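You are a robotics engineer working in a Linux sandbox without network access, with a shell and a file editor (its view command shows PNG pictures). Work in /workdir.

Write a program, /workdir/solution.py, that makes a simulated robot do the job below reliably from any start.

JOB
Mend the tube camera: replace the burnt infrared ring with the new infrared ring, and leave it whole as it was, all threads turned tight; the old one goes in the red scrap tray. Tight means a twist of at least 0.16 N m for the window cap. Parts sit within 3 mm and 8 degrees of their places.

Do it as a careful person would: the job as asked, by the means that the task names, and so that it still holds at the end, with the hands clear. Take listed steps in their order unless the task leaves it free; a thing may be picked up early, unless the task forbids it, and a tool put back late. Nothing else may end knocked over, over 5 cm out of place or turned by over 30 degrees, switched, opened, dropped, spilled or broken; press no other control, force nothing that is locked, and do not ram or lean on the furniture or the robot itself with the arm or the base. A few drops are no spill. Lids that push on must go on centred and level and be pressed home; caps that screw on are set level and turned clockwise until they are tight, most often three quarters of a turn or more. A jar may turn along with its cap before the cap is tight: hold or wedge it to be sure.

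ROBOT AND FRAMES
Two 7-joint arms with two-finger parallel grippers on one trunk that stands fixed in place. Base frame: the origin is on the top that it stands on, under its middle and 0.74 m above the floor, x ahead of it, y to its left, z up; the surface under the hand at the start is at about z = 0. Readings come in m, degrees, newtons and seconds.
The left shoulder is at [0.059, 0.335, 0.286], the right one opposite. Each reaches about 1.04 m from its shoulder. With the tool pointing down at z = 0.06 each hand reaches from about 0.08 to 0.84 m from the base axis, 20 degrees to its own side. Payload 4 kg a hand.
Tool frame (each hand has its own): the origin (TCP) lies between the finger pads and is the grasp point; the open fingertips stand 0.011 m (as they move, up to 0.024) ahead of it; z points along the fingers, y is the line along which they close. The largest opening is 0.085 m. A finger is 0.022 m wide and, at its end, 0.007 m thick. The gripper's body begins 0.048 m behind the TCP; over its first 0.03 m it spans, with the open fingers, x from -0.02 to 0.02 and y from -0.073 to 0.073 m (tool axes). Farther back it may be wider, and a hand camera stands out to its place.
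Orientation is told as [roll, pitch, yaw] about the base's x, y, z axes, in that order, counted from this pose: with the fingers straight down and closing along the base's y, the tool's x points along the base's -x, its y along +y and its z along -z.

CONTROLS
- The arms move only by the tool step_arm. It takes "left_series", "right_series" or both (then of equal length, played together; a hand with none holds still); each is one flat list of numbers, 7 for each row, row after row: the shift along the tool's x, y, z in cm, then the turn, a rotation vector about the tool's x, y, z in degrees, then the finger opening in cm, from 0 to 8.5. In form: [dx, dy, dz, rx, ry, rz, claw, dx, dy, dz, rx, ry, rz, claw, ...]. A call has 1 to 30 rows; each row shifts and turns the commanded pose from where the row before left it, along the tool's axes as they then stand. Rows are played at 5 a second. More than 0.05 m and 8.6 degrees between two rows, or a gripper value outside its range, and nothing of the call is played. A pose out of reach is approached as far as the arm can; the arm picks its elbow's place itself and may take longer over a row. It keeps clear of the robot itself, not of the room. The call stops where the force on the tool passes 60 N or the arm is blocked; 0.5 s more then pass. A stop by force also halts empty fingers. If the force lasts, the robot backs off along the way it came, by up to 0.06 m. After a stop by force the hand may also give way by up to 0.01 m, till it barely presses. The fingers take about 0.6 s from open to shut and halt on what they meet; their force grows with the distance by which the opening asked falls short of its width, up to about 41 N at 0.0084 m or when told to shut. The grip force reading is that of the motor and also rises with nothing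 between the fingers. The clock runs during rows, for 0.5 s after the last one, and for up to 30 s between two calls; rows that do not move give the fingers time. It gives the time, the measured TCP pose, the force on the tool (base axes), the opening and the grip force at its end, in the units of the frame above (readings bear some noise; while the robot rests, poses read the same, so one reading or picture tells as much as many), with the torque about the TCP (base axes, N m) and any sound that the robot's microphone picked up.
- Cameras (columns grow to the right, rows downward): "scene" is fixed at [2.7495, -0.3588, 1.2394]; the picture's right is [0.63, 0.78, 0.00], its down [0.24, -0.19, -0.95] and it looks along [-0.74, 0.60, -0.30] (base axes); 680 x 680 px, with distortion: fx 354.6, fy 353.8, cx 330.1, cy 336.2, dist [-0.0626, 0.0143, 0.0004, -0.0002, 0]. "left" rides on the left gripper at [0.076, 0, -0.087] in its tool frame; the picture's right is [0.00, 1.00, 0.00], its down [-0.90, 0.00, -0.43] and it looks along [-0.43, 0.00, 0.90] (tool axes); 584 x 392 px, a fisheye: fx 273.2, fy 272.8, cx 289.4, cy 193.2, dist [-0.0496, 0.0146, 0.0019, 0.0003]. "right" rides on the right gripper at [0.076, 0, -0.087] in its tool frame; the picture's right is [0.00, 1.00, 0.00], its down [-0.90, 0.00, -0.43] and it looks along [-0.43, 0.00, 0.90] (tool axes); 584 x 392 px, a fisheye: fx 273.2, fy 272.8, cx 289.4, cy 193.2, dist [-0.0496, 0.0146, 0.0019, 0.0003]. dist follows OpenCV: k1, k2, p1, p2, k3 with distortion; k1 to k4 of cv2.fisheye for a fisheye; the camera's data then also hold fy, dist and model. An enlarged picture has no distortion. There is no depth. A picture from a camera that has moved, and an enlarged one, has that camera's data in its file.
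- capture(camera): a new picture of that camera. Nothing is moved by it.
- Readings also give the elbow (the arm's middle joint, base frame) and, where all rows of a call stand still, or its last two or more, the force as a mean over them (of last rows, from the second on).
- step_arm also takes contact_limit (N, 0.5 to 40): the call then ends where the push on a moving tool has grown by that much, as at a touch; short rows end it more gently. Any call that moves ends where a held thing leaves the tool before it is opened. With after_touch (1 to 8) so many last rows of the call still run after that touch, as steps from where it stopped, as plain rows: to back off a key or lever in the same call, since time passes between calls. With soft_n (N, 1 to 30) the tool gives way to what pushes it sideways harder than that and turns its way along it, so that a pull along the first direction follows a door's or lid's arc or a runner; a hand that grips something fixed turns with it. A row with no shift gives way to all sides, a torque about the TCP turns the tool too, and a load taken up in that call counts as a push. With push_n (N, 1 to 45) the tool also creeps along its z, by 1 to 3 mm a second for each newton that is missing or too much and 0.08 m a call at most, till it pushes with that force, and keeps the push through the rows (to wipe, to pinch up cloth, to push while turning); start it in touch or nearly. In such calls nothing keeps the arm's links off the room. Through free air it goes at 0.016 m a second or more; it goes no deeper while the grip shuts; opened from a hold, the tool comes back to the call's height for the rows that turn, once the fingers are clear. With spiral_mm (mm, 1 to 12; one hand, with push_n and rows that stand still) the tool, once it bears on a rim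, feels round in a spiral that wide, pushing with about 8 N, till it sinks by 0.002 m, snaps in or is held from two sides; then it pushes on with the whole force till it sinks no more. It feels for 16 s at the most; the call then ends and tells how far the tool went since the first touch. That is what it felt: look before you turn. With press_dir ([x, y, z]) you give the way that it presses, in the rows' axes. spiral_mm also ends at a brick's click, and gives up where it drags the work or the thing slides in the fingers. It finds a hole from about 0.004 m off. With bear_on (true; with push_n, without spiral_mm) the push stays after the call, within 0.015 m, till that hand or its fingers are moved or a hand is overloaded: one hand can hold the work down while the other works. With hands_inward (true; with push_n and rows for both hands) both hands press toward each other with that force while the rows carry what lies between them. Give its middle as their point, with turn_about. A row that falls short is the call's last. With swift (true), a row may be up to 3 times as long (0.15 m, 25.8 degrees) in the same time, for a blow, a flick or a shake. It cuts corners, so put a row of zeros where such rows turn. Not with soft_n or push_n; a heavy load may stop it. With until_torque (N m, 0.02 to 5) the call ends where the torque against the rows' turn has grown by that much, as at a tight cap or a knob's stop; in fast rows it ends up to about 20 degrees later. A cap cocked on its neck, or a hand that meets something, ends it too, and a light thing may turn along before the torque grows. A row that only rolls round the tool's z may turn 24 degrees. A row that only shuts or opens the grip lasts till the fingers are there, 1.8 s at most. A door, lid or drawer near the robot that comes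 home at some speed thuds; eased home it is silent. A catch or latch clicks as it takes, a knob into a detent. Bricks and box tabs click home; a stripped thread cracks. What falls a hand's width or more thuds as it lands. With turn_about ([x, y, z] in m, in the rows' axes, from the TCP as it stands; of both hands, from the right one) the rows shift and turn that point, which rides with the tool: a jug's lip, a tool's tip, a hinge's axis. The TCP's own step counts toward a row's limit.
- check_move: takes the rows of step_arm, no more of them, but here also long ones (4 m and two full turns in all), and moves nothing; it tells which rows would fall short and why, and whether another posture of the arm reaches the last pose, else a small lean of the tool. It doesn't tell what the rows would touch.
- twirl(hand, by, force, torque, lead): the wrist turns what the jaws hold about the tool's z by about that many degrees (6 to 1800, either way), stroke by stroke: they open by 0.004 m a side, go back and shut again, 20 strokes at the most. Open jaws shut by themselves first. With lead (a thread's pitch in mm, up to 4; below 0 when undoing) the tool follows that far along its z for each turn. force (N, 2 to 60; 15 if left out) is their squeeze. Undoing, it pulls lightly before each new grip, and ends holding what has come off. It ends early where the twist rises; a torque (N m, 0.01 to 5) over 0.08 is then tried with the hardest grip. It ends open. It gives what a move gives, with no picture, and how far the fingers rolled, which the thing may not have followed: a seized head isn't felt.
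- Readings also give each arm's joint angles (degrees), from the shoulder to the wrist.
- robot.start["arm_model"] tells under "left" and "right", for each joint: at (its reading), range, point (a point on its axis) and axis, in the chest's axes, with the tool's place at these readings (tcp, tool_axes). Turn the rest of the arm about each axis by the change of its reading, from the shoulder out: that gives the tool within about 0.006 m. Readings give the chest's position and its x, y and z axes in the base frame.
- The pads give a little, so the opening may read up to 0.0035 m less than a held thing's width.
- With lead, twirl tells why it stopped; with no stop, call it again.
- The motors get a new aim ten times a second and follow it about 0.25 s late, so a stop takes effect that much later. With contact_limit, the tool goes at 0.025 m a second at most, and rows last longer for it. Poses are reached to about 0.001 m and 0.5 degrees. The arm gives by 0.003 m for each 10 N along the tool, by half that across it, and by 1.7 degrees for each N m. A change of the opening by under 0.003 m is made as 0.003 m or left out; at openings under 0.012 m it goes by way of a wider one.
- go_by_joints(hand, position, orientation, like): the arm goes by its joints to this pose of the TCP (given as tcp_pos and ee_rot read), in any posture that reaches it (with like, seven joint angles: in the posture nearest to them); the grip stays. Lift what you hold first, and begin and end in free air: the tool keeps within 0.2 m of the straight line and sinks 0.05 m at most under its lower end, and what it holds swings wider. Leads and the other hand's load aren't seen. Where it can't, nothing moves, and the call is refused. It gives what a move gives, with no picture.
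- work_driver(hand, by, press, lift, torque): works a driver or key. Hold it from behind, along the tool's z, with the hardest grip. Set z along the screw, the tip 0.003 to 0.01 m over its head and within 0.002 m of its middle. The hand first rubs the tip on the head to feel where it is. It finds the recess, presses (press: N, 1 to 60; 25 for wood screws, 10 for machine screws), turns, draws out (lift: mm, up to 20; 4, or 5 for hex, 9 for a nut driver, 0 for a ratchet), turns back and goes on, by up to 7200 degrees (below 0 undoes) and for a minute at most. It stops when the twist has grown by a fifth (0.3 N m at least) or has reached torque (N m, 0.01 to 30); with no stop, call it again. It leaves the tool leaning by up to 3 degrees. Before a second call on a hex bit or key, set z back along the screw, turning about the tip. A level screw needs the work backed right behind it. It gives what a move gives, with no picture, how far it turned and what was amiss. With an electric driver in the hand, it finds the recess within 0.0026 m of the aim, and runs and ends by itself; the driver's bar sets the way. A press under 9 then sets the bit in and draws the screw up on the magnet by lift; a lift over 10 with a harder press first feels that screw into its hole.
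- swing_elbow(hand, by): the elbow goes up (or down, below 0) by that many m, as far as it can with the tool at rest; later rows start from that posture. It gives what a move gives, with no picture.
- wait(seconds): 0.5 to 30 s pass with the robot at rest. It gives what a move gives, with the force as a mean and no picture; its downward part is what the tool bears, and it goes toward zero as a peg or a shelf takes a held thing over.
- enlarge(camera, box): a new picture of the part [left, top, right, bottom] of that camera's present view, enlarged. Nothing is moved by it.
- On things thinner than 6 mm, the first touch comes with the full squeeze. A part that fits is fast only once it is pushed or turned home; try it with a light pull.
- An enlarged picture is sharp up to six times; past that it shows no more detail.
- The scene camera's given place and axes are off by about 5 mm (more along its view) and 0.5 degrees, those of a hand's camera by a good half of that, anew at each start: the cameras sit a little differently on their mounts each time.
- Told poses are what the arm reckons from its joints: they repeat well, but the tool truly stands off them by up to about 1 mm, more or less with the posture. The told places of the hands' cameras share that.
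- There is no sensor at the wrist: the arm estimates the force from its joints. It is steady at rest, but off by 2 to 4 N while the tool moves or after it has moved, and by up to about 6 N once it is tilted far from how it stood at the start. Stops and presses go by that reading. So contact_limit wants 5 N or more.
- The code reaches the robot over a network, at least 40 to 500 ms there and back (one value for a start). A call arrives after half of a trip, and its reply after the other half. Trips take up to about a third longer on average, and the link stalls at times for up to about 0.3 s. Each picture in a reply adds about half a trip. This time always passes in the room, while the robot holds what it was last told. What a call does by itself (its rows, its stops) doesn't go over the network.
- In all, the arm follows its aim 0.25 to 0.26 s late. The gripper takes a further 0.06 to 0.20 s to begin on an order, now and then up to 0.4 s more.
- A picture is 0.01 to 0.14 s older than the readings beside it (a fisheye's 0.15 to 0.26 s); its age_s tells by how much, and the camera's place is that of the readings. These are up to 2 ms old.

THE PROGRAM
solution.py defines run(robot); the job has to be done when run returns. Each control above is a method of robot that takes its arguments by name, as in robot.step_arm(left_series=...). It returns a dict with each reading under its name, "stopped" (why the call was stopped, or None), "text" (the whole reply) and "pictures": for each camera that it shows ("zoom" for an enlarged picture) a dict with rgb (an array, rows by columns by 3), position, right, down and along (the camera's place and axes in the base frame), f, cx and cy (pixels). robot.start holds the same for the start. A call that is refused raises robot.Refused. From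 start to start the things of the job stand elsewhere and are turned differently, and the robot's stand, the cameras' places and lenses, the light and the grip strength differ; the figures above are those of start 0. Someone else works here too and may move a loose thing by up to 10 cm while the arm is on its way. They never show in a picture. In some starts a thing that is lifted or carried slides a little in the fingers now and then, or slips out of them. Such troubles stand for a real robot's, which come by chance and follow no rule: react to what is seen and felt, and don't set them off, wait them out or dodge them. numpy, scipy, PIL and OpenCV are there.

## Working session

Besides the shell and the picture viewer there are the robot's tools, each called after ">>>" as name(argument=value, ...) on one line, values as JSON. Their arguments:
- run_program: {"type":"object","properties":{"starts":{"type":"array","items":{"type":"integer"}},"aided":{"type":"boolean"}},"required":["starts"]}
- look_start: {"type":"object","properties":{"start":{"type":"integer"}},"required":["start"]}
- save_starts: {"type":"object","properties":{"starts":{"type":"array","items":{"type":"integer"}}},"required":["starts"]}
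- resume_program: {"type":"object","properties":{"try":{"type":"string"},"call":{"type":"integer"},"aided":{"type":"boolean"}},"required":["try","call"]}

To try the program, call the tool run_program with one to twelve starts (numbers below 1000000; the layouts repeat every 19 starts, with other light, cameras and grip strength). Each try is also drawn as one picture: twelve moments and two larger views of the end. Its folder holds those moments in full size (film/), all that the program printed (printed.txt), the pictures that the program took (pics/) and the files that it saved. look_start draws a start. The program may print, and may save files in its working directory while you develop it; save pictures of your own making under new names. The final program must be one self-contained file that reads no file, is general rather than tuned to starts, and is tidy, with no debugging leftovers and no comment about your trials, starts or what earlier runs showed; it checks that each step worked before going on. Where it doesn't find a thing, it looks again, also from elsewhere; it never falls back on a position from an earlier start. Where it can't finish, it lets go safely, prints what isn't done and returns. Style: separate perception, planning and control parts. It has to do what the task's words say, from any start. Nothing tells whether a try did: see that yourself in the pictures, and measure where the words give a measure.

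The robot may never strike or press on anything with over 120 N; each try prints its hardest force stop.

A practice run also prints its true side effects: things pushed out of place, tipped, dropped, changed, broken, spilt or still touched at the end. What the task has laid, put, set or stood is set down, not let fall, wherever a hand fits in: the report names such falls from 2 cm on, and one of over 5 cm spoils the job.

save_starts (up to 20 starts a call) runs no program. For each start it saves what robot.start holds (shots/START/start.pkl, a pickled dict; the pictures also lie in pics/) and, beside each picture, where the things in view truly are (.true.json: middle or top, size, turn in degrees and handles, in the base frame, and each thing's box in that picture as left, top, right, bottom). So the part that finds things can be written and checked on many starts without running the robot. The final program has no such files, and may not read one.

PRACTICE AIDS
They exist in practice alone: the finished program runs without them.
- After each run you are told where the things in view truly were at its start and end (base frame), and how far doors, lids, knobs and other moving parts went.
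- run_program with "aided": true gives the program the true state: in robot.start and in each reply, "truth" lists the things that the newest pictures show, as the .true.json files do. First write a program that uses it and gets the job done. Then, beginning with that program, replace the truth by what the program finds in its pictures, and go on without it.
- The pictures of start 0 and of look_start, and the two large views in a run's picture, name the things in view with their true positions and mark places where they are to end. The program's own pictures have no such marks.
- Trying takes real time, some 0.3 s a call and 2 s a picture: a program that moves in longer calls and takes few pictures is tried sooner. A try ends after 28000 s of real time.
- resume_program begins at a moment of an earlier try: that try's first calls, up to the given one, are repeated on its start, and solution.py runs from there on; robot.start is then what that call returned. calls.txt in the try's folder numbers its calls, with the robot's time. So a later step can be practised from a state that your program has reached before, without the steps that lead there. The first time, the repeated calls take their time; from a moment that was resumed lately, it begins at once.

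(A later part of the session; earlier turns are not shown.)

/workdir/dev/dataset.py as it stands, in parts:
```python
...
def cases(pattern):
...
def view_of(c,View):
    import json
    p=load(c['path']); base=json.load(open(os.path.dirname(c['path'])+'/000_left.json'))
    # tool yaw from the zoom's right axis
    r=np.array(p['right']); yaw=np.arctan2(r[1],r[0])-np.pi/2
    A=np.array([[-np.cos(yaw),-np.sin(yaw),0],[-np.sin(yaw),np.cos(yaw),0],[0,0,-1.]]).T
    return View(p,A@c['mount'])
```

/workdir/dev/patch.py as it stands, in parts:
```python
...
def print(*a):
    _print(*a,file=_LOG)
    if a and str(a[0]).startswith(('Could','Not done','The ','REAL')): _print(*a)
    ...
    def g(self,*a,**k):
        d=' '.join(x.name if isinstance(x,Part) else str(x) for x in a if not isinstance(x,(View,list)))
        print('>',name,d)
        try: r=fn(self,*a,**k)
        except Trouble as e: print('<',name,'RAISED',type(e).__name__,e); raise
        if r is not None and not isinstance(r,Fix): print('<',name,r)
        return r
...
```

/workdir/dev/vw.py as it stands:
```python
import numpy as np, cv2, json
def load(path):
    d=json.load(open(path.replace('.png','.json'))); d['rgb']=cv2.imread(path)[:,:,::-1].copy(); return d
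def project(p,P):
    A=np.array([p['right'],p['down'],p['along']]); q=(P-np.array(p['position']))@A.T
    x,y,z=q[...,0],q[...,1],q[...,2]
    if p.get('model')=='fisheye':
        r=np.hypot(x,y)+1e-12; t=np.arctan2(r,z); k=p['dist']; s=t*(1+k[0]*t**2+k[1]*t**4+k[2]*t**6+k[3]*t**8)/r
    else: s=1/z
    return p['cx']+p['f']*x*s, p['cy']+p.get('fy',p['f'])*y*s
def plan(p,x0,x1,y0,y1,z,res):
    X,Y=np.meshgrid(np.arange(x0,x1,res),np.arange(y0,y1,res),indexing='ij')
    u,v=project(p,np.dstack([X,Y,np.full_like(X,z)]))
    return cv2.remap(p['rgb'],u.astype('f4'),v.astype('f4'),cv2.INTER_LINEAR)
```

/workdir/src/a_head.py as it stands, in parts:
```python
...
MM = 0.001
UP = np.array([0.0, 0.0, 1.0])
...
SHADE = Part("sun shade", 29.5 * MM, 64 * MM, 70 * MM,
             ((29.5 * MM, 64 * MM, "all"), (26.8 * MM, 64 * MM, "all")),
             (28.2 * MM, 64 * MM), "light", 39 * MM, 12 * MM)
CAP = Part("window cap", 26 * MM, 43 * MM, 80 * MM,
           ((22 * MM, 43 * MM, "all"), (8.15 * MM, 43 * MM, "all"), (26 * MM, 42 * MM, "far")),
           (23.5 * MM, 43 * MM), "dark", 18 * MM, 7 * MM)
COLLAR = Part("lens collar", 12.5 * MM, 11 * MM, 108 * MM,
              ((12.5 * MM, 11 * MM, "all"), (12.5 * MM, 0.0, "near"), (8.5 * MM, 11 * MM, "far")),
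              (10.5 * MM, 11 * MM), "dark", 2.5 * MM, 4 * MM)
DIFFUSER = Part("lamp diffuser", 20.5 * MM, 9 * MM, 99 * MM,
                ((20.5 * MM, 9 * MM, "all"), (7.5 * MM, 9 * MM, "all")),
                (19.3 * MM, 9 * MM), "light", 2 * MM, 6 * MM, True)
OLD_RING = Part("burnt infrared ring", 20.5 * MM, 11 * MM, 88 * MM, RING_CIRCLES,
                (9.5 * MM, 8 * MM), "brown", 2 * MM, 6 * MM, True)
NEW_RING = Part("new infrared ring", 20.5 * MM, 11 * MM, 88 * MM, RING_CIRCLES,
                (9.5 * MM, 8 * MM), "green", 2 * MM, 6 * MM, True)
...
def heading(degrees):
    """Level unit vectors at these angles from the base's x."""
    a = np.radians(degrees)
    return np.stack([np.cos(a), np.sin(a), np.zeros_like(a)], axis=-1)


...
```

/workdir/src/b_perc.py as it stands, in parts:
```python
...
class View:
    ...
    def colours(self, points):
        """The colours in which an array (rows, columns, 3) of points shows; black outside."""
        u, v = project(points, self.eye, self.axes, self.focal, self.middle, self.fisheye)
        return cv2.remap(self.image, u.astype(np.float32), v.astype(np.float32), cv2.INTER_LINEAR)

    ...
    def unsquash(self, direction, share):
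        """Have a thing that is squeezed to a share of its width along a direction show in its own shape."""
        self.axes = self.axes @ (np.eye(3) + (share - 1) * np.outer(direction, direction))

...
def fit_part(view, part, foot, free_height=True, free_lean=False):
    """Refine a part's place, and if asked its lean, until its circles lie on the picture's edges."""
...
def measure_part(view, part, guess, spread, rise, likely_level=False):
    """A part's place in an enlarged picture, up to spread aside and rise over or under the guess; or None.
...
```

```bash
cd /workdir && cat > dev/h2.py <<'EOF'
import sys; sys.path.insert(0,'dev')
import numpy as np
src=''.join(open('src/%s.py'%n).read() for n in('a_head','b_perc'))
exec(src)
from dataset import cases, view_of
np.set_printoptions(precision=2, suppress=True, linewidth=200)
P={p.name:p for p in (SHADE,CAP,COLLAR,DIFFUSER,OLD_RING,NEW_RING)}
res={}
for c in cases('runs/02[023]_*'):
    if c['name'] not in P or c['true'] is None: continue
    part=P[c['name']]
    if np.linalg.norm(c['true']-c['guess'])>0.02: continue
    view=view_of(c,View); foot=c['found'] if c['found'] is not None else c['true']
    around = heading(np.linspace(0, 360, 60, endpoint=False))[None]
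    top = foot + part.face[1] * UP
    face = np.median(view.colours(top + around * part.face[0])[0], axis=0) + 10
    ground = np.percentile(view.colours(top + around * (part.radius + 12 * MM))[0].mean(axis=1), 70) + 10
    red, green, blue = np.log(face)
    res.setdefault((part.name,c['args'][2] if c['args'] else None),[]).append((red-green,face.mean()/ground,face.mean(),c['run'],c['n'],c['found'] is not None))
for k,v in sorted(res.items()):
    a=np.array([x[:3] for x in v]); print(k,len(v),'r-g',a[:,0].min().round(2),a[:,0].max().round(2),'bright',np.sort(a[:,1])[[0,1,-3,-2,-1]],'abs',a[:,2].min().round(),a[:,2].max().round())
    for x in v:
        if not x[5]: print('    NONE',x)
EOF
python3 dev/h2.py
```

```text
('burnt infrared ring', False) 22 r-g 0.1 0.29 bright [0.39 0.41 0.44 0.44 0.45] abs 45.0 73.0
('burnt infrared ring', True) 44 r-g 0.11 0.34 bright [0.58 0.58 1.05 1.09 1.2 ] abs 50.0 134.0
('lamp diffuser', False) 71 r-g -0.08 0.08 bright [0.98 0.99 1.8  1.81 1.84] abs 164.0 265.0
('lamp diffuser', True) 45 r-g -0.08 0.08 bright [0.76 0.78 1.52 1.54 1.83] abs 108.0 210.0
('lens collar', False) 76 r-g -0.09 0.07 bright [0.28 0.28 0.53 0.56 0.56] abs 31.0 84.0
    NONE (np.float32(-0.0024571419), np.float32(0.30931035), np.float32(44.28177), '020_start23', 212, False)
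    NONE (np.float32(-0.008915186), np.float32(0.30688593), np.float32(50.56961), '020_start23', 215, False)
    NONE (np.float32(-0.012965918), np.float32(0.30442747), np.float32(45.642002), '020_start23', 218, False)
    NONE (np.float32(0.010649443), np.float32(0.28598404), np.float32(34.020054), '020_start31', 234, False)
    NONE (np.float32(0.018879175), np.float32(0.28795326), np.float32(31.305746), '020_start31', 237, False)
    NONE (np.float32(0.005544901), np.float32(0.28375983), np.float32(32.128098), '020_start31', 240, False)
    NONE (np.float32(0.018098831), np.float32(0.2897225), np.float32(39.182255), '020_start32', 231, False)
    NONE (np.float32(0.01982522), np.float32(0.28069624), np.float32(36.999496), '020_start32', 234, False)
    NONE (np.float32(0.021819115), np.float32(0.28143308), np.float32(37.67465), '020_start32', 237, False)
('lens collar', True) 55 r-g -0.09 0.08 bright [0.22 0.22 0.45 0.46 0.49] abs 26.0 59.0
    NONE (np.float32(0.013663769), np.float32(0.22710285), np.float32(30.590866), '020_start28', 206, False)
    NONE (np.float32(0.016085625), np.float32(0.22999917), np.float32(31.388931), '020_start28', 211, False)
    NONE (np.float32(0.019224405), np.float32(0.2296416), np.float32(30.255295), '020_start28', 216, False)
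    NONE (np.float32(0.021292925), np.float32(0.23216817), np.float32(31.944319), '020_start28', 221, False)
    NONE (np.float32(0.0120027065), np.float32(0.23112433), np.float32(29.923645), '020_start28', 226, False)
    NONE (np.float32(-0.027364254), np.float32(0.40922514), np.float32(43.381115), '020_start30', 215, False)
    NONE (np.float32(-0.033070564), np.float32(0.40843168), np.float32(39.92606), '020_start30', 220, False)
    NONE (np.float32(-0.0072538853), np.float32(0.28890383), np.float32(27.884409), '020_start33', 244, False)
    NONE (np.float32(-0.013404131), np.float32(0.33200905), np.float32(33.56657), '020_start35', 227, False)
('new infrared ring', False) 69 r-g -0.86 -0.28 bright [0.49 0.51 1.16 1.17 1.2 ] abs 60.0 194.0
('new infrared ring', True) 22 r-g -0.85 -0.67 bright [0.5  0.5  0.69 0.69 0.74] abs 62.0 90.0
('sun shade', False) 251 r-g -0.09 0.08 bright [0.59 1.08 2.07 2.08 2.18] abs 107.0 265.0
    NONE (np.float32(0.044217587), np.float32(0.5943929), np.float32(106.89683), '023_start45', 9, False)
('sun shade', True) 40 r-g -0.09 0.07 bright [0.83 0.84 1.34 1.34 1.35] abs 134.0 210.0
('window cap', False) 78 r-g -0.09 0.07 bright [0.32 0.33 0.56 0.57 0.58] abs 55.0 84.0
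('window cap', True) 41 r-g -0.09 0.11 bright [0.21 0.22 0.39 0.4  0.68] abs 35.0 69.0
    NONE (np.float32(-0.0947206), np.float32(0.3040852), np.float32(42.862743), '023_start42', 92, False)
    NONE (np.float32(0.11101937), np.float32(0.22399394), np.float32(44.471172), '023_start42', 98, False)
    NONE (np.float32(-0.042394638), np.float32(0.3483525), np.float32(41.157642), '023_start51', 88, False)
    NONE (np.float32(0.07592487), np.float32(0.3145881), np.float32(56.340347), '023_start74', 90, False)
```

```bash
cd /workdir && cat > dev/h3.py <<'EOF'
import sys,re; sys.path.insert(0,'dev')
import numpy as np
src=''.join(open('src/%s.py'%n).read() for n in('a_head','b_perc'))
exec(src)
from dataset import cases, view_of
from vw import load
np.set_printoptions(precision=2, suppress=True, linewidth=200)
P={p.name:p for p in (SHADE,CAP,COLLAR,DIFFUSER,OLD_RING,NEW_RING)}
def width_at(c):
    w=None
    for l in open('runs/%s/log.txt'%c['run']):
        m=re.match(r'\s+#(\d+) T\d+ t\d+ l .* w([\d.]+) g([\d.]+)',l)
        if m and int(m.group(1))<c['n']: w=(float(m.group(2)),float(m.group(3)))
    return w
for c in cases('runs/023_*'):
    if c['name']!=sys.argv[1] or not c['args'][2] or c['true'] is None: continue
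    part=P[c['name']]; w,g=width_at(c)
    if g<1: continue
    r=np.array(load(c['path'])['right']); r[2]=0; r/=np.linalg.norm(r)
    out=[]
    for share in (1.01,1.0,0.99,0.98,0.97,0.96,0.95,0.94):
        v=view_of(c,View); 
        # keep the part's centre fixed: unsquash is about the eye
        v.unsquash(r,share)
        out.append(fit_part(v,part,c['true'],True).support)
    print(c['run'],c['n'],'w %.1f g %.0f'%(w,g),'used %.3f'%min((w+0.7)/2000/part.radius,1),'online',c['sup'],np.array(out))
EOF
for p in "window cap" "sun shade" "lamp diffuser" "new infrared ring"; do echo $p; python3 dev/h3.py "$p"; done
```

```text
window cap
023_start41 89 w 51.1 g 30 used 0.996 online 0.78 [0.75 0.8  0.82 0.79 0.77 0.68 0.59 0.47]
023_start41 230 w 52.1 g 30 used 1.000 online 0.71 [0.75 0.78 0.77 0.8  0.75 0.66 0.62 0.58]
023_start42 92 w 50.8 g 39 used 0.990 online 0.0 [0.76 0.85 0.84 0.9  0.85 0.76 0.65 0.54]
023_start42 98 w 50.8 g 40 used 0.990 online 0.0 [0.7  0.85 0.88 0.96 0.87 0.34 0.35 0.51]
023_start42 242 w 50.8 g 31 used 0.990 online 0.76 [0.77 0.79 0.75 0.72 0.75 0.72 0.58 0.51]
023_start43 87 w 51.2 g 40 used 0.998 online 0.88 [0.65 0.7  0.7  0.75 0.7  0.67 0.59 0.49]
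023_start43 236 w 51.2 g 40 used 0.998 online 0.87 [0.83 0.87 0.85 0.8  0.74 0.63 0.54 0.51]
023_start45 106 w 52.0 g 28 used 1.000 online 0.85 [0.62 0.7  0.75 0.76 0.73 0.68 0.61 0.53]
023_start45 247 w 52.0 g 27 used 1.000 online 0.85 [0.75 0.79 0.85 0.82 0.8  0.7  0.63 0.53]
023_start46 86 w 51.2 g 44 used 0.998 online 0.85 [0.86 0.85 0.84 0.77 0.67 0.6  0.54 0.5 ]
023_start46 230 w 51.2 g 34 used 0.998 online 0.73 [0.77 0.76 0.82 0.81 0.77 0.66 0.57 0.53]
023_start47 89 w 50.7 g 26 used 0.988 online 0.75 [0.69 0.42 0.42 0.43 0.46 0.45 0.39 0.44]
023_start47 230 w 50.7 g 24 used 0.988 online 0.78 [0.72 0.77 0.77 0.77 0.75 0.68 0.38 0.47]
023_start48 92 w 52.1 g 43 used 1.000 online 0.88 [0.95 0.87 0.81 0.74 0.63 0.59 0.53 0.47]
023_start48 239 w 52.1 g 34 used 1.000 online 0.87 [0.83 0.94 0.87 0.82 0.7  0.61 0.55 0.49]
023_start50 101 w 51.4 g 40 used 1.000 online 0.95 [0.94 0.95 0.86 0.72 0.67 0.6  0.51 0.43]
023_start50 268 w 52.2 g 40 used 1.000 online 0.94 [0.87 0.92 0.87 0.83 0.75 0.66 0.54 0.47]
023_start51 88 w 51.2 g 31 used 0.998 online 0.0 [0.61 0.68 0.8  0.82 0.79 0.79 0.73 0.65]
023_start51 229 w 51.2 g 30 used 0.998 online 0.77 [0.74 0.78 0.85 0.82 0.8  0.7  0.65 0.56]
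023_start54 87 w 50.8 g 42 used 0.990 online 0.81 [0.68 0.77 0.81 0.73 0.41 0.39 0.44 0.44]
023_start54 241 w 50.8 g 42 used 0.990 online 0.79 [0.76 0.82 0.79 0.8  0.77 0.69 0.44 0.49]
023_start74 90 w 51.9 g 37 used 1.000 online 0.0 [0.65 0.76 0.78 0.8  0.73 0.7  0.6  0.49]
023_start74 231 w 51.6 g 36 used 1.000 online 0.81 [0.8  0.85 0.9  0.87 0.81 0.65 0.58 0.47]
023_start76 85 w 51.3 g 38 used 1.000 online 0.87 [0.73 0.73 0.75 0.68 0.62 0.56 0.49 0.49]
023_start76 226 w 50.8 g 38 used 0.990 online 0.85 [0.85 0.96 0.85 0.81 0.7  0.63 0.56 0.51]
sun shade
023_start41 70 w 58.1 g 51 used 0.997 online 0.88 [0.88 0.89 0.89 0.41 0.32 0.44 0.47 0.35]
023_start41 253 w 58.3 g 48 used 1.000 online 0.86 [0.87 0.86 0.86 0.72 0.61 0.52 0.52 0.4 ]
023_start42 66 w 58.0 g 37 used 0.995 online 0.78 [0.85 0.86 0.85 0.72 0.61 0.5  0.48 0.47]
023_start42 265 w 58.0 g 40 used 0.995 online 0.85 [0.87 0.87 0.83 0.65 0.59 0.52 0.48 0.47]
023_start43 67 w 58.2 g 40 used 0.998 online 0.89 [0.88 0.9  0.84 0.72 0.49 0.35 0.54 0.42]
023_start43 259 w 58.2 g 40 used 0.998 online 0.89 [0.9  0.89 0.88 0.69 0.48 0.34 0.53 0.44]
023_start45 86 w 58.8 g 46 used 1.000 online 0.89 [0.89 0.89 0.85 0.71 0.51 0.38 0.54 0.47]
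023_start45 270 w 58.8 g 46 used 1.000 online 0.82 [0.89 0.89 0.85 0.67 0.44 0.43 0.51 0.44]
023_start46 66 w 58.4 g 44 used 1.000 online 0.88 [0.88 0.88 0.86 0.72 0.55 0.41 0.5  0.47]
023_start46 253 w 58.4 g 44 used 1.000 online 0.87 [0.88 0.88 0.85 0.67 0.55 0.41 0.56 0.44]
023_start47 69 w 58.1 g 39 used 0.997 online 0.86 [0.83 0.88 0.4  0.42 0.41 0.42 0.43 0.41]
023_start47 253 w 58.1 g 40 used 0.997 online 0.86 [0.87 0.86 0.79 0.64 0.47 0.58 0.52 0.42]
023_start48 72 w 58.7 g 44 used 1.000 online 0.91 [0.69 0.66 0.58 0.51 0.58 0.57 0.42 0.38]
023_start48 262 w 58.7 g 44 used 1.000 online 0.91 [0.9  0.91 0.84 0.63 0.56 0.6  0.54 0.4 ]
023_start50 81 w 58.8 g 40 used 1.000 online 0.87 [0.88 0.87 0.71 0.57 0.39 0.35 0.47 0.39]
023_start50 291 w 58.8 g 40 used 1.000 online 0.89 [0.89 0.9  0.9  0.71 0.54 0.39 0.53 0.44]
023_start51 68 w 58.2 g 50 used 0.998 online 0.89 [0.86 0.88 0.82 0.64 0.47 0.36 0.52 0.38]
023_start51 252 w 58.2 g 51 used 0.998 online 0.88 [0.88 0.89 0.9  0.82 0.61 0.48 0.58 0.56]
023_start54 68 w 58.8 g 42 used 1.000 online 0.82 [0.75 0.82 0.73 0.62 0.48 0.53 0.54 0.52]
023_start54 264 w 58.8 g 42 used 1.000 online 0.88 [0.89 0.91 0.82 0.58 0.5  0.45 0.37 0.32]
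023_start74 70 w 58.8 g 38 used 1.000 online 0.9 [0.9  0.9  0.8  0.6  0.39 0.56 0.53 0.36]
023_start74 254 w 58.8 g 38 used 1.000 online 0.89 [0.89 0.9  0.89 0.76 0.59 0.41 0.55 0.49]
023_start76 65 w 58.0 g 38 used 0.995 online 0.88 [0.86 0.87 0.81 0.66 0.57 0.47 0.51 0.49]
023_start76 249 w 58.0 g 37 used 0.995 online 0.83 [0.87 0.84 0.81 0.66 0.57 0.44 0.52 0.46]
lamp diffuser
023_start41 121 w 40.8 g 30 used 1.000 online 0.89 [0.88 0.91 0.91 0.94 0.94 0.75 0.6  0.56]
023_start41 187 w 39.6 g 21 used 0.983 online 0.82 [0.78 0.79 0.78 0.82 0.8  0.68 0.63 0.56]
023_start42 133 w 39.6 g 22 used 0.983 online 0.73 [0.79 0.79 0.8  0.79 0.71 0.73 0.64 0.52]
023_start42 199 w 39.6 g 23 used 0.983 online 0.89 [0.85 0.85 0.87 0.88 0.74 0.71 0.64 0.55]
023_start43 119 w 40.6 g 36 used 1.000 online 0.9 [0.89 0.92 0.91 0.94 0.8  0.64 0.59 0.52]
023_start43 185 w 40.6 g 36 used 1.000 online 0.83 [0.84 0.85 0.87 0.92 0.82 0.66 0.61 0.54]
023_start45 138 w 40.8 g 26 used 1.000 online 0.87 [0.83 0.87 0.89 0.96 0.94 0.68 0.59 0.54]
023_start45 204 w 40.8 g 28 used 1.000 online 0.88 [0.85 0.88 0.91 0.92 0.83 0.68 0.6  0.54]
023_start46 118 w 40.0 g 24 used 0.993 online 0.85 [0.83 0.83 0.85 0.87 0.78 0.68 0.61 0.51]
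023_start46 184 w 39.6 g 24 used 0.983 online 0.79 [0.77 0.78 0.78 0.79 0.73 0.63 0.58 0.57]
023_start47 121 w 40.7 g 24 used 1.000 online 0.89 [0.84 0.86 0.87 0.92 0.89 0.66 0.58 0.53]
023_start47 187 w 40.7 g 24 used 1.000 online 0.91 [0.88 0.88 0.92 0.93 0.75 0.61 0.58 0.48]
023_start48 124 w 40.9 g 26 used 1.000 online 0.88 [0.83 0.87 0.91 0.92 0.77 0.66 0.6  0.53]
023_start48 190 w 40.9 g 26 used 1.000 online 0.89 [0.82 0.84 0.89 0.89 0.77 0.63 0.57 0.51]
023_start50 133 w 40.3 g 24 used 1.000 online 0.82 [0.8  0.82 0.85 0.87 0.82 0.68 0.56 0.54]
023_start50 200 w 40.3 g 24 used 1.000 online 0.84 [0.85 0.84 0.83 0.87 0.82 0.68 0.58 0.53]
023_start51 120 w 40.6 g 29 used 1.000 online 0.85 [0.83 0.82 0.82 0.88 0.81 0.67 0.57 0.57]
023_start51 186 w 40.6 g 30 used 1.000 online 0.88 [0.85 0.84 0.89 0.9  0.9  0.69 0.61 0.56]
023_start54 119 w 39.6 g 25 used 0.983 online 0.89 [0.9  0.89 0.89 0.89 0.84 0.75 0.64 0.53]
023_start54 192 w 40.8 g 33 used 1.000 online 0.88 [0.87 0.87 0.9  0.94 0.89 0.71 0.61 0.56]
023_start74 122 w 40.5 g 25 used 1.000 online 0.89 [0.89 0.89 0.92 0.92 0.82 0.72 0.59 0.54]
023_start74 188 w 40.5 g 22 used 1.000 online 0.87 [0.88 0.87 0.86 0.89 0.84 0.73 0.61 0.55]
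023_start76 117 w 40.0 g 23 used 0.993 online 0.89 [0.86 0.88 0.89 0.91 0.89 0.79 0.65 0.54]
023_start76 183 w 40.0 g 22 used 0.993 online 0.83 [0.81 0.85 0.84 0.86 0.77 0.64 0.56 0.51]
new infrared ring
023_start41 165 w 40.8 g 30 used 1.000 online 0.83 [0.89 0.89 0.91 0.96 0.9  0.69 0.61 0.55]
023_start42 177 w 40.0 g 24 used 0.993 online 0.89 [0.86 0.88 0.88 0.89 0.82 0.75 0.64 0.56]
023_start43 163 w 40.0 g 24 used 0.993 online 0.89 [0.87 0.86 0.89 0.87 0.78 0.7  0.6  0.55]
023_start45 182 w 40.4 g 23 used 1.000 online 0.87 [0.88 0.87 0.9  0.92 0.9  0.75 0.61 0.55]
023_start46 162 w 39.6 g 25 used 0.983 online 0.89 [0.87 0.87 0.88 0.87 0.75 0.66 0.57 0.54]
023_start47 165 w 40.3 g 23 used 1.000 online 0.89 [0.33 0.33 0.33 0.32 0.25 0.3  0.31 0.25]
023_start48 168 w 39.9 g 26 used 0.990 online 0.87 [0.88 0.89 0.87 0.89 0.81 0.68 0.56 0.54]
023_start50 177 w 40.0 g 28 used 0.993 online 0.88 [0.86 0.85 0.89 0.88 0.88 0.75 0.66 0.57]
023_start51 164 w 39.7 g 25 used 0.985 online 0.88 [0.86 0.85 0.87 0.85 0.73 0.64 0.58 0.5 ]
023_start54 163 w 40.8 g 33 used 1.000 online 0.88 [0.88 0.88 0.89 0.92 0.95 0.78 0.61 0.54]
023_start74 166 w 40.5 g 29 used 1.000 online 0.89 [0.88 0.88 0.91 0.93 0.8  0.6  0.54 0.56]
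023_start76 161 w 40.0 g 23 used 0.993 online 0.87 [0.83 0.87 0.88 0.89 0.82 0.68 0.57 0.53]
```

```bash
cd /workdir && cat > dev/h4.py <<'EOF'
import sys,re; sys.path.insert(0,'dev')
import numpy as np
src=''.join(open('src/%s.py'%n).read() for n in('a_head','b_perc'))
exec(src)
from dataset import cases, view_of
np.set_printoptions(precision=2, suppress=True, linewidth=200)
_h=has_tint
def has_tint(view,part,foot):
    around = heading(np.linspace(0, 360, 60, endpoint=False))[None]
    top = foot + part.face[1] * UP
    face = np.median(view.colours(top + around * part.face[0])[0], axis=0) + 10
    ground = np.percentile(view.colours(top + around * (part.radius + 12 * MM))[0].mean(axis=1), 70) + 10
    print('   tint foot-true',(foot-c['true'])*1000,'rg %.3f'%np.log(face[0]/face[1]),'br %.2f'%(face.mean()/ground),face)
    return _h(view,part,foot)
for c in cases('runs/023_*'):
    if c['name']!='window cap' or not c['args'][2] or c['true'] is None: continue
    f=measure_part(view_of(c,View),CAP,c['guess'],*c['args'])
    print(c['run'],c['n'],c['sup'],f and (round(f.support,2),np.degrees(f.axis[:2])))
EOF
python3 dev/h4.py
```

```text
   tint foot-true [-0.97  0.62  0.81] rg -0.005 br 0.29 [49.18 49.43 51.68]
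023_start41 89 0.78 (np.float64(0.8), array([0., 0.]))
   tint foot-true [-0.61 -0.06  1.5 ] rg -0.037 br 0.27 [48.88 50.72 52.44]
023_start41 230 0.71 (np.float64(0.72), array([0., 0.]))
023_start42 92 0.0 None
023_start42 98 0.0 None
   tint foot-true [-0.31  0.45  0.33] rg -0.098 br 0.29 [35.81 39.5  44.86]
023_start42 242 0.76 (np.float64(0.8), array([0., 0.]))
   tint foot-true [0.69 1.27 0.45] rg -0.008 br 0.36 [41.14 41.49 44.58]
023_start43 87 0.88 (np.float64(0.88), array([-1.34, -1.22]))
   tint foot-true [0.25 0.31 1.  ] rg -0.016 br 0.30 [37.97 38.57 41.58]
023_start43 236 0.87 (np.float64(0.88), array([0., 0.]))
   tint foot-true [-0.45  0.88  0.44] rg 0.087 br 0.23 [44.87 41.13 45.83]
023_start45 106 0.85 (np.float64(0.85), array([ 1.09, -1.26]))
   tint foot-true [ 0.08 -0.57  0.6 ] rg 0.038 br 0.25 [53.91 51.9  56.61]
023_start45 247 0.85 (np.float64(0.85), array([0., 0.]))
   tint foot-true [-0.11  0.43  0.66] rg 0.001 br 0.39 [59.07 59.03 62.87]
023_start46 86 0.85 (np.float64(0.85), array([0., 0.]))
   tint foot-true [1.02 0.8  0.2 ] rg 0.014 br 0.30 [47.3  46.65 49.23]
023_start46 230 0.73 (np.float64(0.75), array([0., 0.]))
   tint foot-true [ 0.25 -0.37  2.4 ] rg -0.009 br 0.40 [57.75 58.27 64.73]
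023_start47 89 0.75 (np.float64(0.82), array([0., 0.]))
   tint foot-true [1.06 1.05 0.58] rg -0.040 br 0.32 [43.69 45.46 48.55]
023_start47 230 0.78 (np.float64(0.8), array([0., 0.]))
   tint foot-true [1.04 0.22 0.32] rg -0.011 br 0.36 [45.8  46.29 49.38]
023_start48 92 0.88 (np.float64(0.88), array([0., 0.]))
   tint foot-true [1.3  0.69 0.57] rg -0.023 br 0.30 [36.6  37.47 39.49]
023_start48 239 0.87 (np.float64(0.94), array([0., 0.]))
   tint foot-true [0.36 0.52 0.88] rg 0.038 br 0.38 [43.11 41.49 43.48]
023_start50 101 0.95 (np.float64(0.95), array([0., 0.]))
   tint foot-true [0.44 0.12 0.2 ] rg 0.039 br 0.31 [41.1  39.52 40.9 ]
023_start50 268 0.94 (np.float64(0.96), array([0., 0.]))
   tint foot-true [-0.44  1.42  0.31] rg 0.163 br 0.26 [33.02 28.05 30.53]
023_start51 88 0.0 None
   tint foot-true [0.14 0.14 0.1 ] rg -0.003 br 0.27 [33.7  33.81 36.92]
023_start51 229 0.77 (np.float64(0.78), array([0., 0.]))
   tint foot-true [0.13 2.28 0.63] rg -0.021 br 0.25 [44.65 45.58 49.3 ]
023_start54 87 0.81 (np.float64(0.87), array([-0.35, -1.55]))
   tint foot-true [-0.39  0.48  1.1 ] rg -0.042 br 0.29 [41.53 43.31 46.58]
023_start54 241 0.79 (np.float64(0.82), array([0., 0.]))
   tint foot-true [-0.07  1.52  0.11] rg 0.119 br 0.29 [54.08 48.01 50.64]
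023_start74 90 0.0 (np.float64(0.89), array([ 1.2 , -1.09]))
   tint foot-true [ 0.43  0.09 -0.3 ] rg 0.072 br 0.28 [41.69 38.8  40.29]
023_start74 231 0.81 (np.float64(0.8), array([0., 0.]))
   tint foot-true [-0.75  0.22  0.13] rg 0.009 br 0.28 [53.71 53.22 55.14]
023_start76 85 0.87 (np.float64(0.87), array([-1.26, -0.23]))
   tint foot-true [-0.63 -0.22  0.28] rg -0.002 br 0.23 [47.93 48.04 48.9 ]
023_start76 226 0.85 (np.float64(0.97), array([0., 0.]))
```

```bash
cd /workdir && for s in 41 48 50 54 46; do echo == $s; awk '/^> install lens collar/,/^> install window cap/' runs/023_start$s/log.txt | awk '/^> slide_on/,0' | cut -c1-210; done
```

```text
== 41
> slide_on lens collar
   #204 T1885 t446 l step n3  p[0.5672 0.0476 0.1695] r[  0.1   0.3 130.2] F[-0.2 -0.1 -0.6] Tz0.09 w22.1 g3.9 j7 16  
   #205 T1895 t448 l step n6  p[0.5529 0.0088 0.1692] r[-0.1 -0.1 89.8] F[ 0.4  1.6 -0.7] Tz0.10 w22.1 g4.1 j7 48  
  #207 MEAS lens guess [ 0.5531 -0.0505  0.1259] -> [ 0.5525 -0.0513  0.1259] lean [0. 0.] sup 1.00 lamp 0.0 true [ 0.553 -0.051  0.125] yaw 35.0 tilt 0 ERR [-0.5 -0.3  0.9] ARGS 0.008 0 False
  #209 MEAS lens collar guess [0.553  0.009  0.1434] -> [0.5528 0.0095 0.1425] lean [0. 0.] sup 0.86 lamp 0.0 true [0.554 0.009 0.143] yaw 36.0 tilt 0 ERR [-1.2  0.5 -0.5] ARGS 0.006 0.009 True
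   #210 T1918 t453 l step n2  p[ 0.5527 -0.0516  0.1685] r[ 0.  -0.3 90. ] F[ 1.4  0.7 -0.5] Tz0.06 w22.1 g4.2 j7 44  
   #211 T1933 t456 l step n9 {'contact_limit': 6.0} p[ 0.5522 -0.0521  0.1469] r[ 0.  -0.1 90. ] F[ 0.8  0.8 -1.5] Tz-0.06 w24.0 g11.8 j7 44 STOP stopped in row 9 
< slide_on True
   #212 T1941 t457 l step n3  p[ 0.5523 -0.0522  0.1468] r[ 0.  -0.1 90. ] F[ 0.9  0.8 -1.4] Tz-0.05 w41.5 g0.2 j7 44  
   #213 T1946 t458 l step n1  p[ 0.5519 -0.0517  0.1628] r[ 0.  0. 90.] F[-0.1 -1.3 -1. ] Tz-0.03 w41.5 g0.0 j7 44  
   #214 T1950 t459 l step n1  p[ 0.5521 -0.0517  0.1739] r[ 0.  0. 90.] F[-0.8  0.3 -2.3] Tz-0.05 w41.5 g0.1 j7 44  
  #216 MEAS lens collar guess [ 0.5525 -0.0513  0.1209] -> [ 0.5522 -0.0512  0.1174] lean [0. 0.] sup 0.92 lamp 0.0 true [ 0.553 -0.052  0.117] yaw 45.0 tilt 0 ERR [-0.8  0.8  0.4] ARGS 0.008 0.008 False
< fit True
> install window cap
== 48
> slide_on lens collar
   #207 T1415 t401 l step n3  p[0.5786 0.0304 0.1677] r[ -0.1   0.  119.9] F[-0.6 -1.5  1.7] Tz0.13 w22.1 g3.4 j7 24  
   #208 T1421 t402 l step n4  p[ 0.5465 -0.0062  0.1673] r[-0.2 -0.1 89.8] F[ 0.  -0.1 -0.1] Tz-0.11 w22.1 g4.0 j7 46  
  #210 MEAS lens guess [ 0.5466 -0.0655  0.1245] -> [ 0.5465 -0.0655  0.1245] lean [0. 0.] sup 1.00 lamp 0.0 true [ 0.545 -0.065  0.125] yaw 94.0 tilt 0 ERR [ 1.5 -0.5 -0.5] ARGS 0.008 0 False
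  #212 MEAS lens collar guess [ 0.5466 -0.0059  0.141 ] -> [ 0.547  -0.0057  0.141 ] lean [0. 0.] sup 0.86 lamp 0.0 true [ 0.546 -0.006  0.141] yaw 93.0 tilt 0 ERR [ 1.   0.3 -0. ] ARGS 0.006 0.009 True
   #213 T1437 t406 l step n2  p[ 0.5463 -0.0656  0.1674] r[-0.1 -0.2 90. ] F[-0.3 -0.2  0.9] Tz-0.15 w22.1 g4.5 j7 43  
   #214 T1446 t408 l step n9 {'contact_limit': 6.0} p[ 0.546  -0.0656  0.1485] r[-0.1  0.  90. ] F[-1.2  0.1  0.7] Tz-0.16 w24.4 g12.3 j7 42 STOP stopped in row 8 
   #215 T1450 t409 l step n2  p[ 0.5458 -0.0654  0.1592] r[-0.2  0.  90. ] F[0.1 0.3 1.2] Tz0.05 w24.8 g16.9 j7 42  
   #216 T1453 t410 l step n1  p[ 0.5473 -0.0653  0.159 ] r[-0.2  0.  90. ] F[-1.2 -0.2  0.5] Tz0.03 w24.8 g17.0 j7 43  
   #217 T1462 t412 l step n7 {'contact_limit': 6.0} p[ 0.5472 -0.0664  0.1489] r[-0.1  0.  90. ] F[-1.4 -0.5  1. ] Tz0.05 w24.8 g16.4 j7 42 STOP stopped in row 7 
   #218 T1466 t413 l step n2  p[ 0.5467 -0.0657  0.1591] r[-0.2  0.  90. ] F[-0.5 -0.4  1. ] Tz0.06 w24.8 g16.4 j7 43  
   #219 T1469 t414 l step n1  p[ 0.5456 -0.0656  0.1591] r[-0.2  0.  90. ] F[ 0.2 -1.2 -0.2] Tz0.01 w24.8 g16.7 j7 42  
   #220 T1478 t416 l step n7 {'contact_limit': 6.0} p[ 0.5452 -0.0659  0.1421] r[-0.2  0.1 90. ] F[-1.6 -0.4  5. ] Tz0.12 w24.8 g17.2 j7 42  
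< slide_on True
   #221 T1484 t417 l step n3  p[ 0.5451 -0.0659  0.1407] r[ 0.3  0.1 90. ] F[ 0.2 -0.7  0.7] Tz-0.02 w41.3 g0.0 j7 42  
   #222 T1488 t418 l step n1  p[ 0.5449 -0.0655  0.1613] r[ 0.3  0.1 90. ] F[-0.7 -0.7  0.8] Tz0.13 w41.3 g0.1 j7 43  
   #223 T1491 t419 l step n1  p[ 0.5459 -0.0656  0.1724] r[ 0.3  0.1 90. ] F[-0.5 -0.6  1.5] Tz0.05 w41.3 g0.1 j7 43  
  #225 MEAS lens collar guess [ 0.5465 -0.0655  0.1195] -> [ 0.5459 -0.0662  0.1168] lean [0. 0.] sup 0.90 lamp 0.0 true [ 0.545 -0.066  0.117] yaw 94.0 tilt 0 ERR [ 0.9 -0.2 -0.2] ARGS 0.008 0.008 False
< fit True
> install window cap
== 50
> slide_on lens collar
   #236 T1714 t468 l step n3  p[0.5891 0.097  0.1677] r[  -0.1   -0.2 -130.1] F[-0.9  0.3  0.5] Tz-0.01 w21.1 g5.1 j7 -66  
   #237 T1736 t472 l step n18  p[0.554  0.0241 0.168 ] r[ 0.1 -0.2 90. ] F[ 1.6  0.6 -0.5] Tz0.08 w21.1 g5.2 j7 49  
  #239 MEAS lens guess [ 0.5539 -0.0355  0.1251] -> [ 0.5538 -0.0369  0.1251] lean [0. 0.] sup 1.00 lamp 0.0 true [ 0.554 -0.037  0.125] yaw 80.0 tilt 0 ERR [-0.2  0.1  0.1] ARGS 0.008 0 False
  #241 MEAS lens collar guess [0.5539 0.0242 0.1421] -> [0.5539 0.024  0.1421] lean [0. 0.] sup 0.82 lamp 0.0 true [0.554 0.024 0.142] yaw 75.0 tilt 0 ERR [-0.1 -0.   0.1] ARGS 0.006 0.009 True
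   #242 T1758 t476 l step n2  p[ 0.5529 -0.0369  0.1672] r[-0.1 -0.1 90.2] F[ 0.2  0.6 -0.2] Tz0.08 w21.1 g4.7 j7 45  
   #243 T1769 t478 l step n9 {'contact_limit': 6.0} p[ 0.5538 -0.0368  0.1499] r[-0.1  0.  90.2] F[-0.4 -0.4  1.8] Tz0.04 w20.7 g4.9 j7 45 STOP stopped in row 8 
   #244 T1775 t479 l step n2  p[ 0.5537 -0.0367  0.1598] r[-0.2  0.  90.2] F[ 0.7  0.7 -0.3] Tz-0.03 w21.1 g5.2 j7 45  
   #245 T1779 t480 l step n1  p[ 0.5545 -0.0373  0.1595] r[-0.1  0.  90.2] F[0.6 0.8 0. ] Tz-0.03 w21.1 g5.1 j7 45  
   #246 T1789 t482 l step n7 {'contact_limit': 6.0} p[ 0.5545 -0.037   0.1501] r[-0.1  0.  90.2] F[0.3 1.1 0.4] Tz0.01 w21.1 g5.3 j7 45 STOP stopped in row 6 
   #247 T1794 t483 l step n2  p[ 0.5546 -0.0369  0.1605] r[-0.2  0.  90.2] F[ 1.   1.6 -0.2] Tz-0.07 w21.1 g5.1 j7 45  
   #248 T1798 t484 l step n1  p[ 0.5528 -0.0363  0.1591] r[-0.1  0.  90.2] F[ 1.6  0.3 -0.1] Tz-0.04 w21.1 g5.0 j7 45  
   #249 T1809 t486 l step n7 {'contact_limit': 6.0} p[ 0.5535 -0.0367  0.1488] r[-0.2  0.  90.3] F[ 1.3  1.  -1.2] Tz-0.01 w23.7 g11.8 j7 45 STOP stopped in row 7 
< slide_on True
   #250 T1816 t487 l step n3  p[ 0.553  -0.0358  0.1485] r[-0.2  0.  90.3] F[ 1.5  0.2 -1.3] Tz0.04 w41.1 g0.0 j7 45  
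   #251 T1820 t488 l step n1  p[ 0.5526 -0.0364  0.1618] r[-0.1  0.  90.2] F[ 0.5 -0.3  0.6] Tz0.04 w41.1 g0.1 j7 45  
   #252 T1824 t489 l step n1  p[ 0.553  -0.0372  0.1729] r[-0.1  0.  89.7] F[ 0.9 -0.1 -0.9] Tz0.06 w41.1 g0.1 j7 46  
  #254 MEAS lens collar guess [ 0.5538 -0.0369  0.1201] -> [ 0.5541 -0.0383  0.1169] lean [0. 0.] sup 0.88 lamp 0.0 true [ 0.554 -0.038  0.117] yaw 75.0 tilt 0 ERR [ 0.1 -0.3 -0.1] ARGS 0.008 0.008 False
< fit True
> install window cap
== 54
> slide_on lens collar
   #209 T1776 t455 l step n3  p[0.5603 0.0119 0.1694] r[ 0.  -0.2 99.8] F[ 2.9  0.5 -0.2] Tz0.19 w22.0 g3.8 j7 39  
   #210 T1783 t456 l step n3  p[ 0.4804 -0.0086  0.1679] r[-0.1 -0.1 90.2] F[ 2.3  0.8 -0.4] Tz0.25 w22.0 g4.5 j7 40  
  #212 MEAS lens guess [ 0.4811 -0.0686  0.1252] -> [ 0.4806 -0.0688  0.1252] lean [0. 0.] sup 1.00 lamp 0.0 true [ 0.481 -0.069  0.125] yaw 136.0 tilt 0 ERR [-0.4  0.2  0.2] ARGS 0.008 0 False
  #214 MEAS lens collar guess [ 0.4807 -0.0086  0.1419] -> [ 0.4801 -0.0089  0.1419] lean [0. 0.] sup 0.88 lamp 0.0 true [ 0.481 -0.009  0.141] yaw 135.0 tilt 0 ERR [-0.9  0.1  0.9] ARGS 0.006 0.009 True
   #215 T1808 t460 l step n2  p[ 0.4814 -0.069   0.1672] r[ 0.1 -0.2 90.3] F[ 1.5  1.8 -1.9] Tz0.23 w22.0 g3.8 j7 36  
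   #216 T1821 t462 l step n9 {'contact_limit': 6.0} p[ 0.4811 -0.0683  0.1499] r[ 0.1 -0.1 90.2] F[ 1.1  0.5 -2.3] Tz0.12 w22.0 g3.3 j7 36 STOP stopped in row 8 
   #217 T1827 t463 l step n2  p[ 0.4816 -0.0686  0.1594] r[ 0.1  0.  90.2] F[1.5 2.3 0.1] Tz0.02 w22.0 g3.7 j7 36  
   #218 T1832 t464 l step n1  p[ 0.4824 -0.0682  0.1597] r[ 0.1  0.  90.2] F[ 1.3  0.4 -1.2] Tz0.10 w22.0 g3.8 j7 36  
   #219 T1842 t466 l step n7 {'contact_limit': 6.0} p[ 0.4829 -0.0688  0.151 ] r[ 0.1 -0.1 90.2] F[0.9 0.4 0.5] Tz0.25 w22.0 g4.2 j7 36 STOP stopped in row 6 
   #220 T1848 t467 l step n2  p[ 0.481  -0.0686  0.1603] r[ 0.1  0.  90.2] F[ 0.4 -0.1  0.6] Tz0.09 w22.0 g4.5 j7 36  
   #221 T1853 t468 l step n1  p[ 0.48   -0.0693  0.1592] r[ 0.1  0.  90.2] F[ 0.5  1.9 -0.3] Tz0.28 w22.0 g3.6 j7 36  
   #222 T1869 t470 l step n6 {'contact_limit': 6.0} p[ 0.4805 -0.069   0.1426] r[ 0.1  0.  90.2] F[0.  0.9 2.2] Tz0.36 w24.0 g18.9 j7 36  
< slide_on True
   #223 T1878 t472 l step n3  p[ 0.4798 -0.0686  0.1412] r[ 0.1  0.  90.2] F[-0.5  0.7  1.3] Tz0.28 w41.6 g0.0 j7 36  
   #224 T1882 t473 l step n1  p[ 0.4795 -0.0682  0.1621] r[ 0.1  0.  90.2] F[ 0.9  0.5 -0.5] Tz0.23 w41.6 g0.1 j7 36  
   #225 T1886 t474 l step n1  p[ 0.4805 -0.0686  0.1733] r[ 0.1  0.  89.7] F[ 2.7 -1.9 -1.1] Tz0.06 w41.6 g0.1 j7 37  
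  #227 MEAS lens collar guess [ 0.4806 -0.0688  0.1202] -> [ 0.4802 -0.0691  0.1171] lean [0. 0.] sup 0.82 lamp 0.0 true [ 0.48  -0.07   0.117] yaw 135.0 tilt 0 ERR [0.2 0.9 0.1] ARGS 0.008 0.008 False
< fit True
> install window cap
== 46
> slide_on lens collar
   #204 T1774 t462 l step n3  p[0.5782 0.024  0.1681] r[  0.   -0.1 119.9] F[-2.1 -0.9  0.4] Tz-0.10 w22.0 g4.6 j7 24  
   #205 T1784 t464 l step n4  p[0.4983 0.0009 0.1677] r[-0.1  0.1 90.3] F[-0.5 -0.4  0.9] Tz-0.01 w22.0 g3.6 j7 42  
  #207 MEAS lens guess [ 0.4988 -0.059   0.125 ] -> [ 0.4988 -0.0594  0.125 ] lean [0. 0.] sup 1.00 lamp 0.0 true [ 0.498 -0.06   0.125] yaw 101.0 tilt 0 ERR [ 0.8  0.6 -0. ] ARGS 0.008 0 False
  #209 MEAS lens collar guess [0.4983 0.0009 0.1417] -> [0.4991 0.0012 0.1406] lean [0. 0.] sup 0.88 lamp 0.0 true [0.498 0.    0.141] yaw 102.0 tilt 0 ERR [ 1.1  1.2 -0.4] ARGS 0.006 0.009 True
   #210 T1808 t470 l step n2  p[ 0.4987 -0.0594  0.1686] r[-0.1  0.1 90.3] F[ 0.1  0.1 -0.1] Tz-0.06 w22.0 g4.2 j7 38  
   #211 T1819 t473 l step n9 {'contact_limit': 6.0} p[ 0.4984 -0.0593  0.1427] r[-0.1  0.1 90.3] F[-1.4 -2.5  3.3] Tz-0.05 w23.9 g10.9 j7 38  
< slide_on True
   #212 T1824 t475 l step n3  p[ 0.4982 -0.0591  0.1424] r[-0.1  0.1 90.3] F[-1.3 -2.6  1.7] Tz-0.07 w41.6 g0.1 j7 38  
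   #213 T1830 t476 l step n1  p[ 0.4982 -0.0597  0.1607] r[-0.1  0.1 90.3] F[-0.9 -0.2  1.1] Tz-0.03 w41.6 g0.0 j7 38  
   #214 T1833 t477 l step n1  p[ 0.4985 -0.0592  0.1727] r[ 0.   0.1 89.9] F[-0.9 -1.8 -0.8] Tz-0.04 w41.6 g0.1 j7 39  
  #216 MEAS lens collar guess [ 0.4988 -0.0594  0.12  ] -> [ 0.4986 -0.0594  0.117 ] lean [0. 0.] sup 0.92 lamp 0.0 true [ 0.498 -0.06   0.117] yaw 102.0 tilt 0 ERR [ 0.6  0.6 -0. ] ARGS 0.008 0.008 False
< fit True
> install window cap
```

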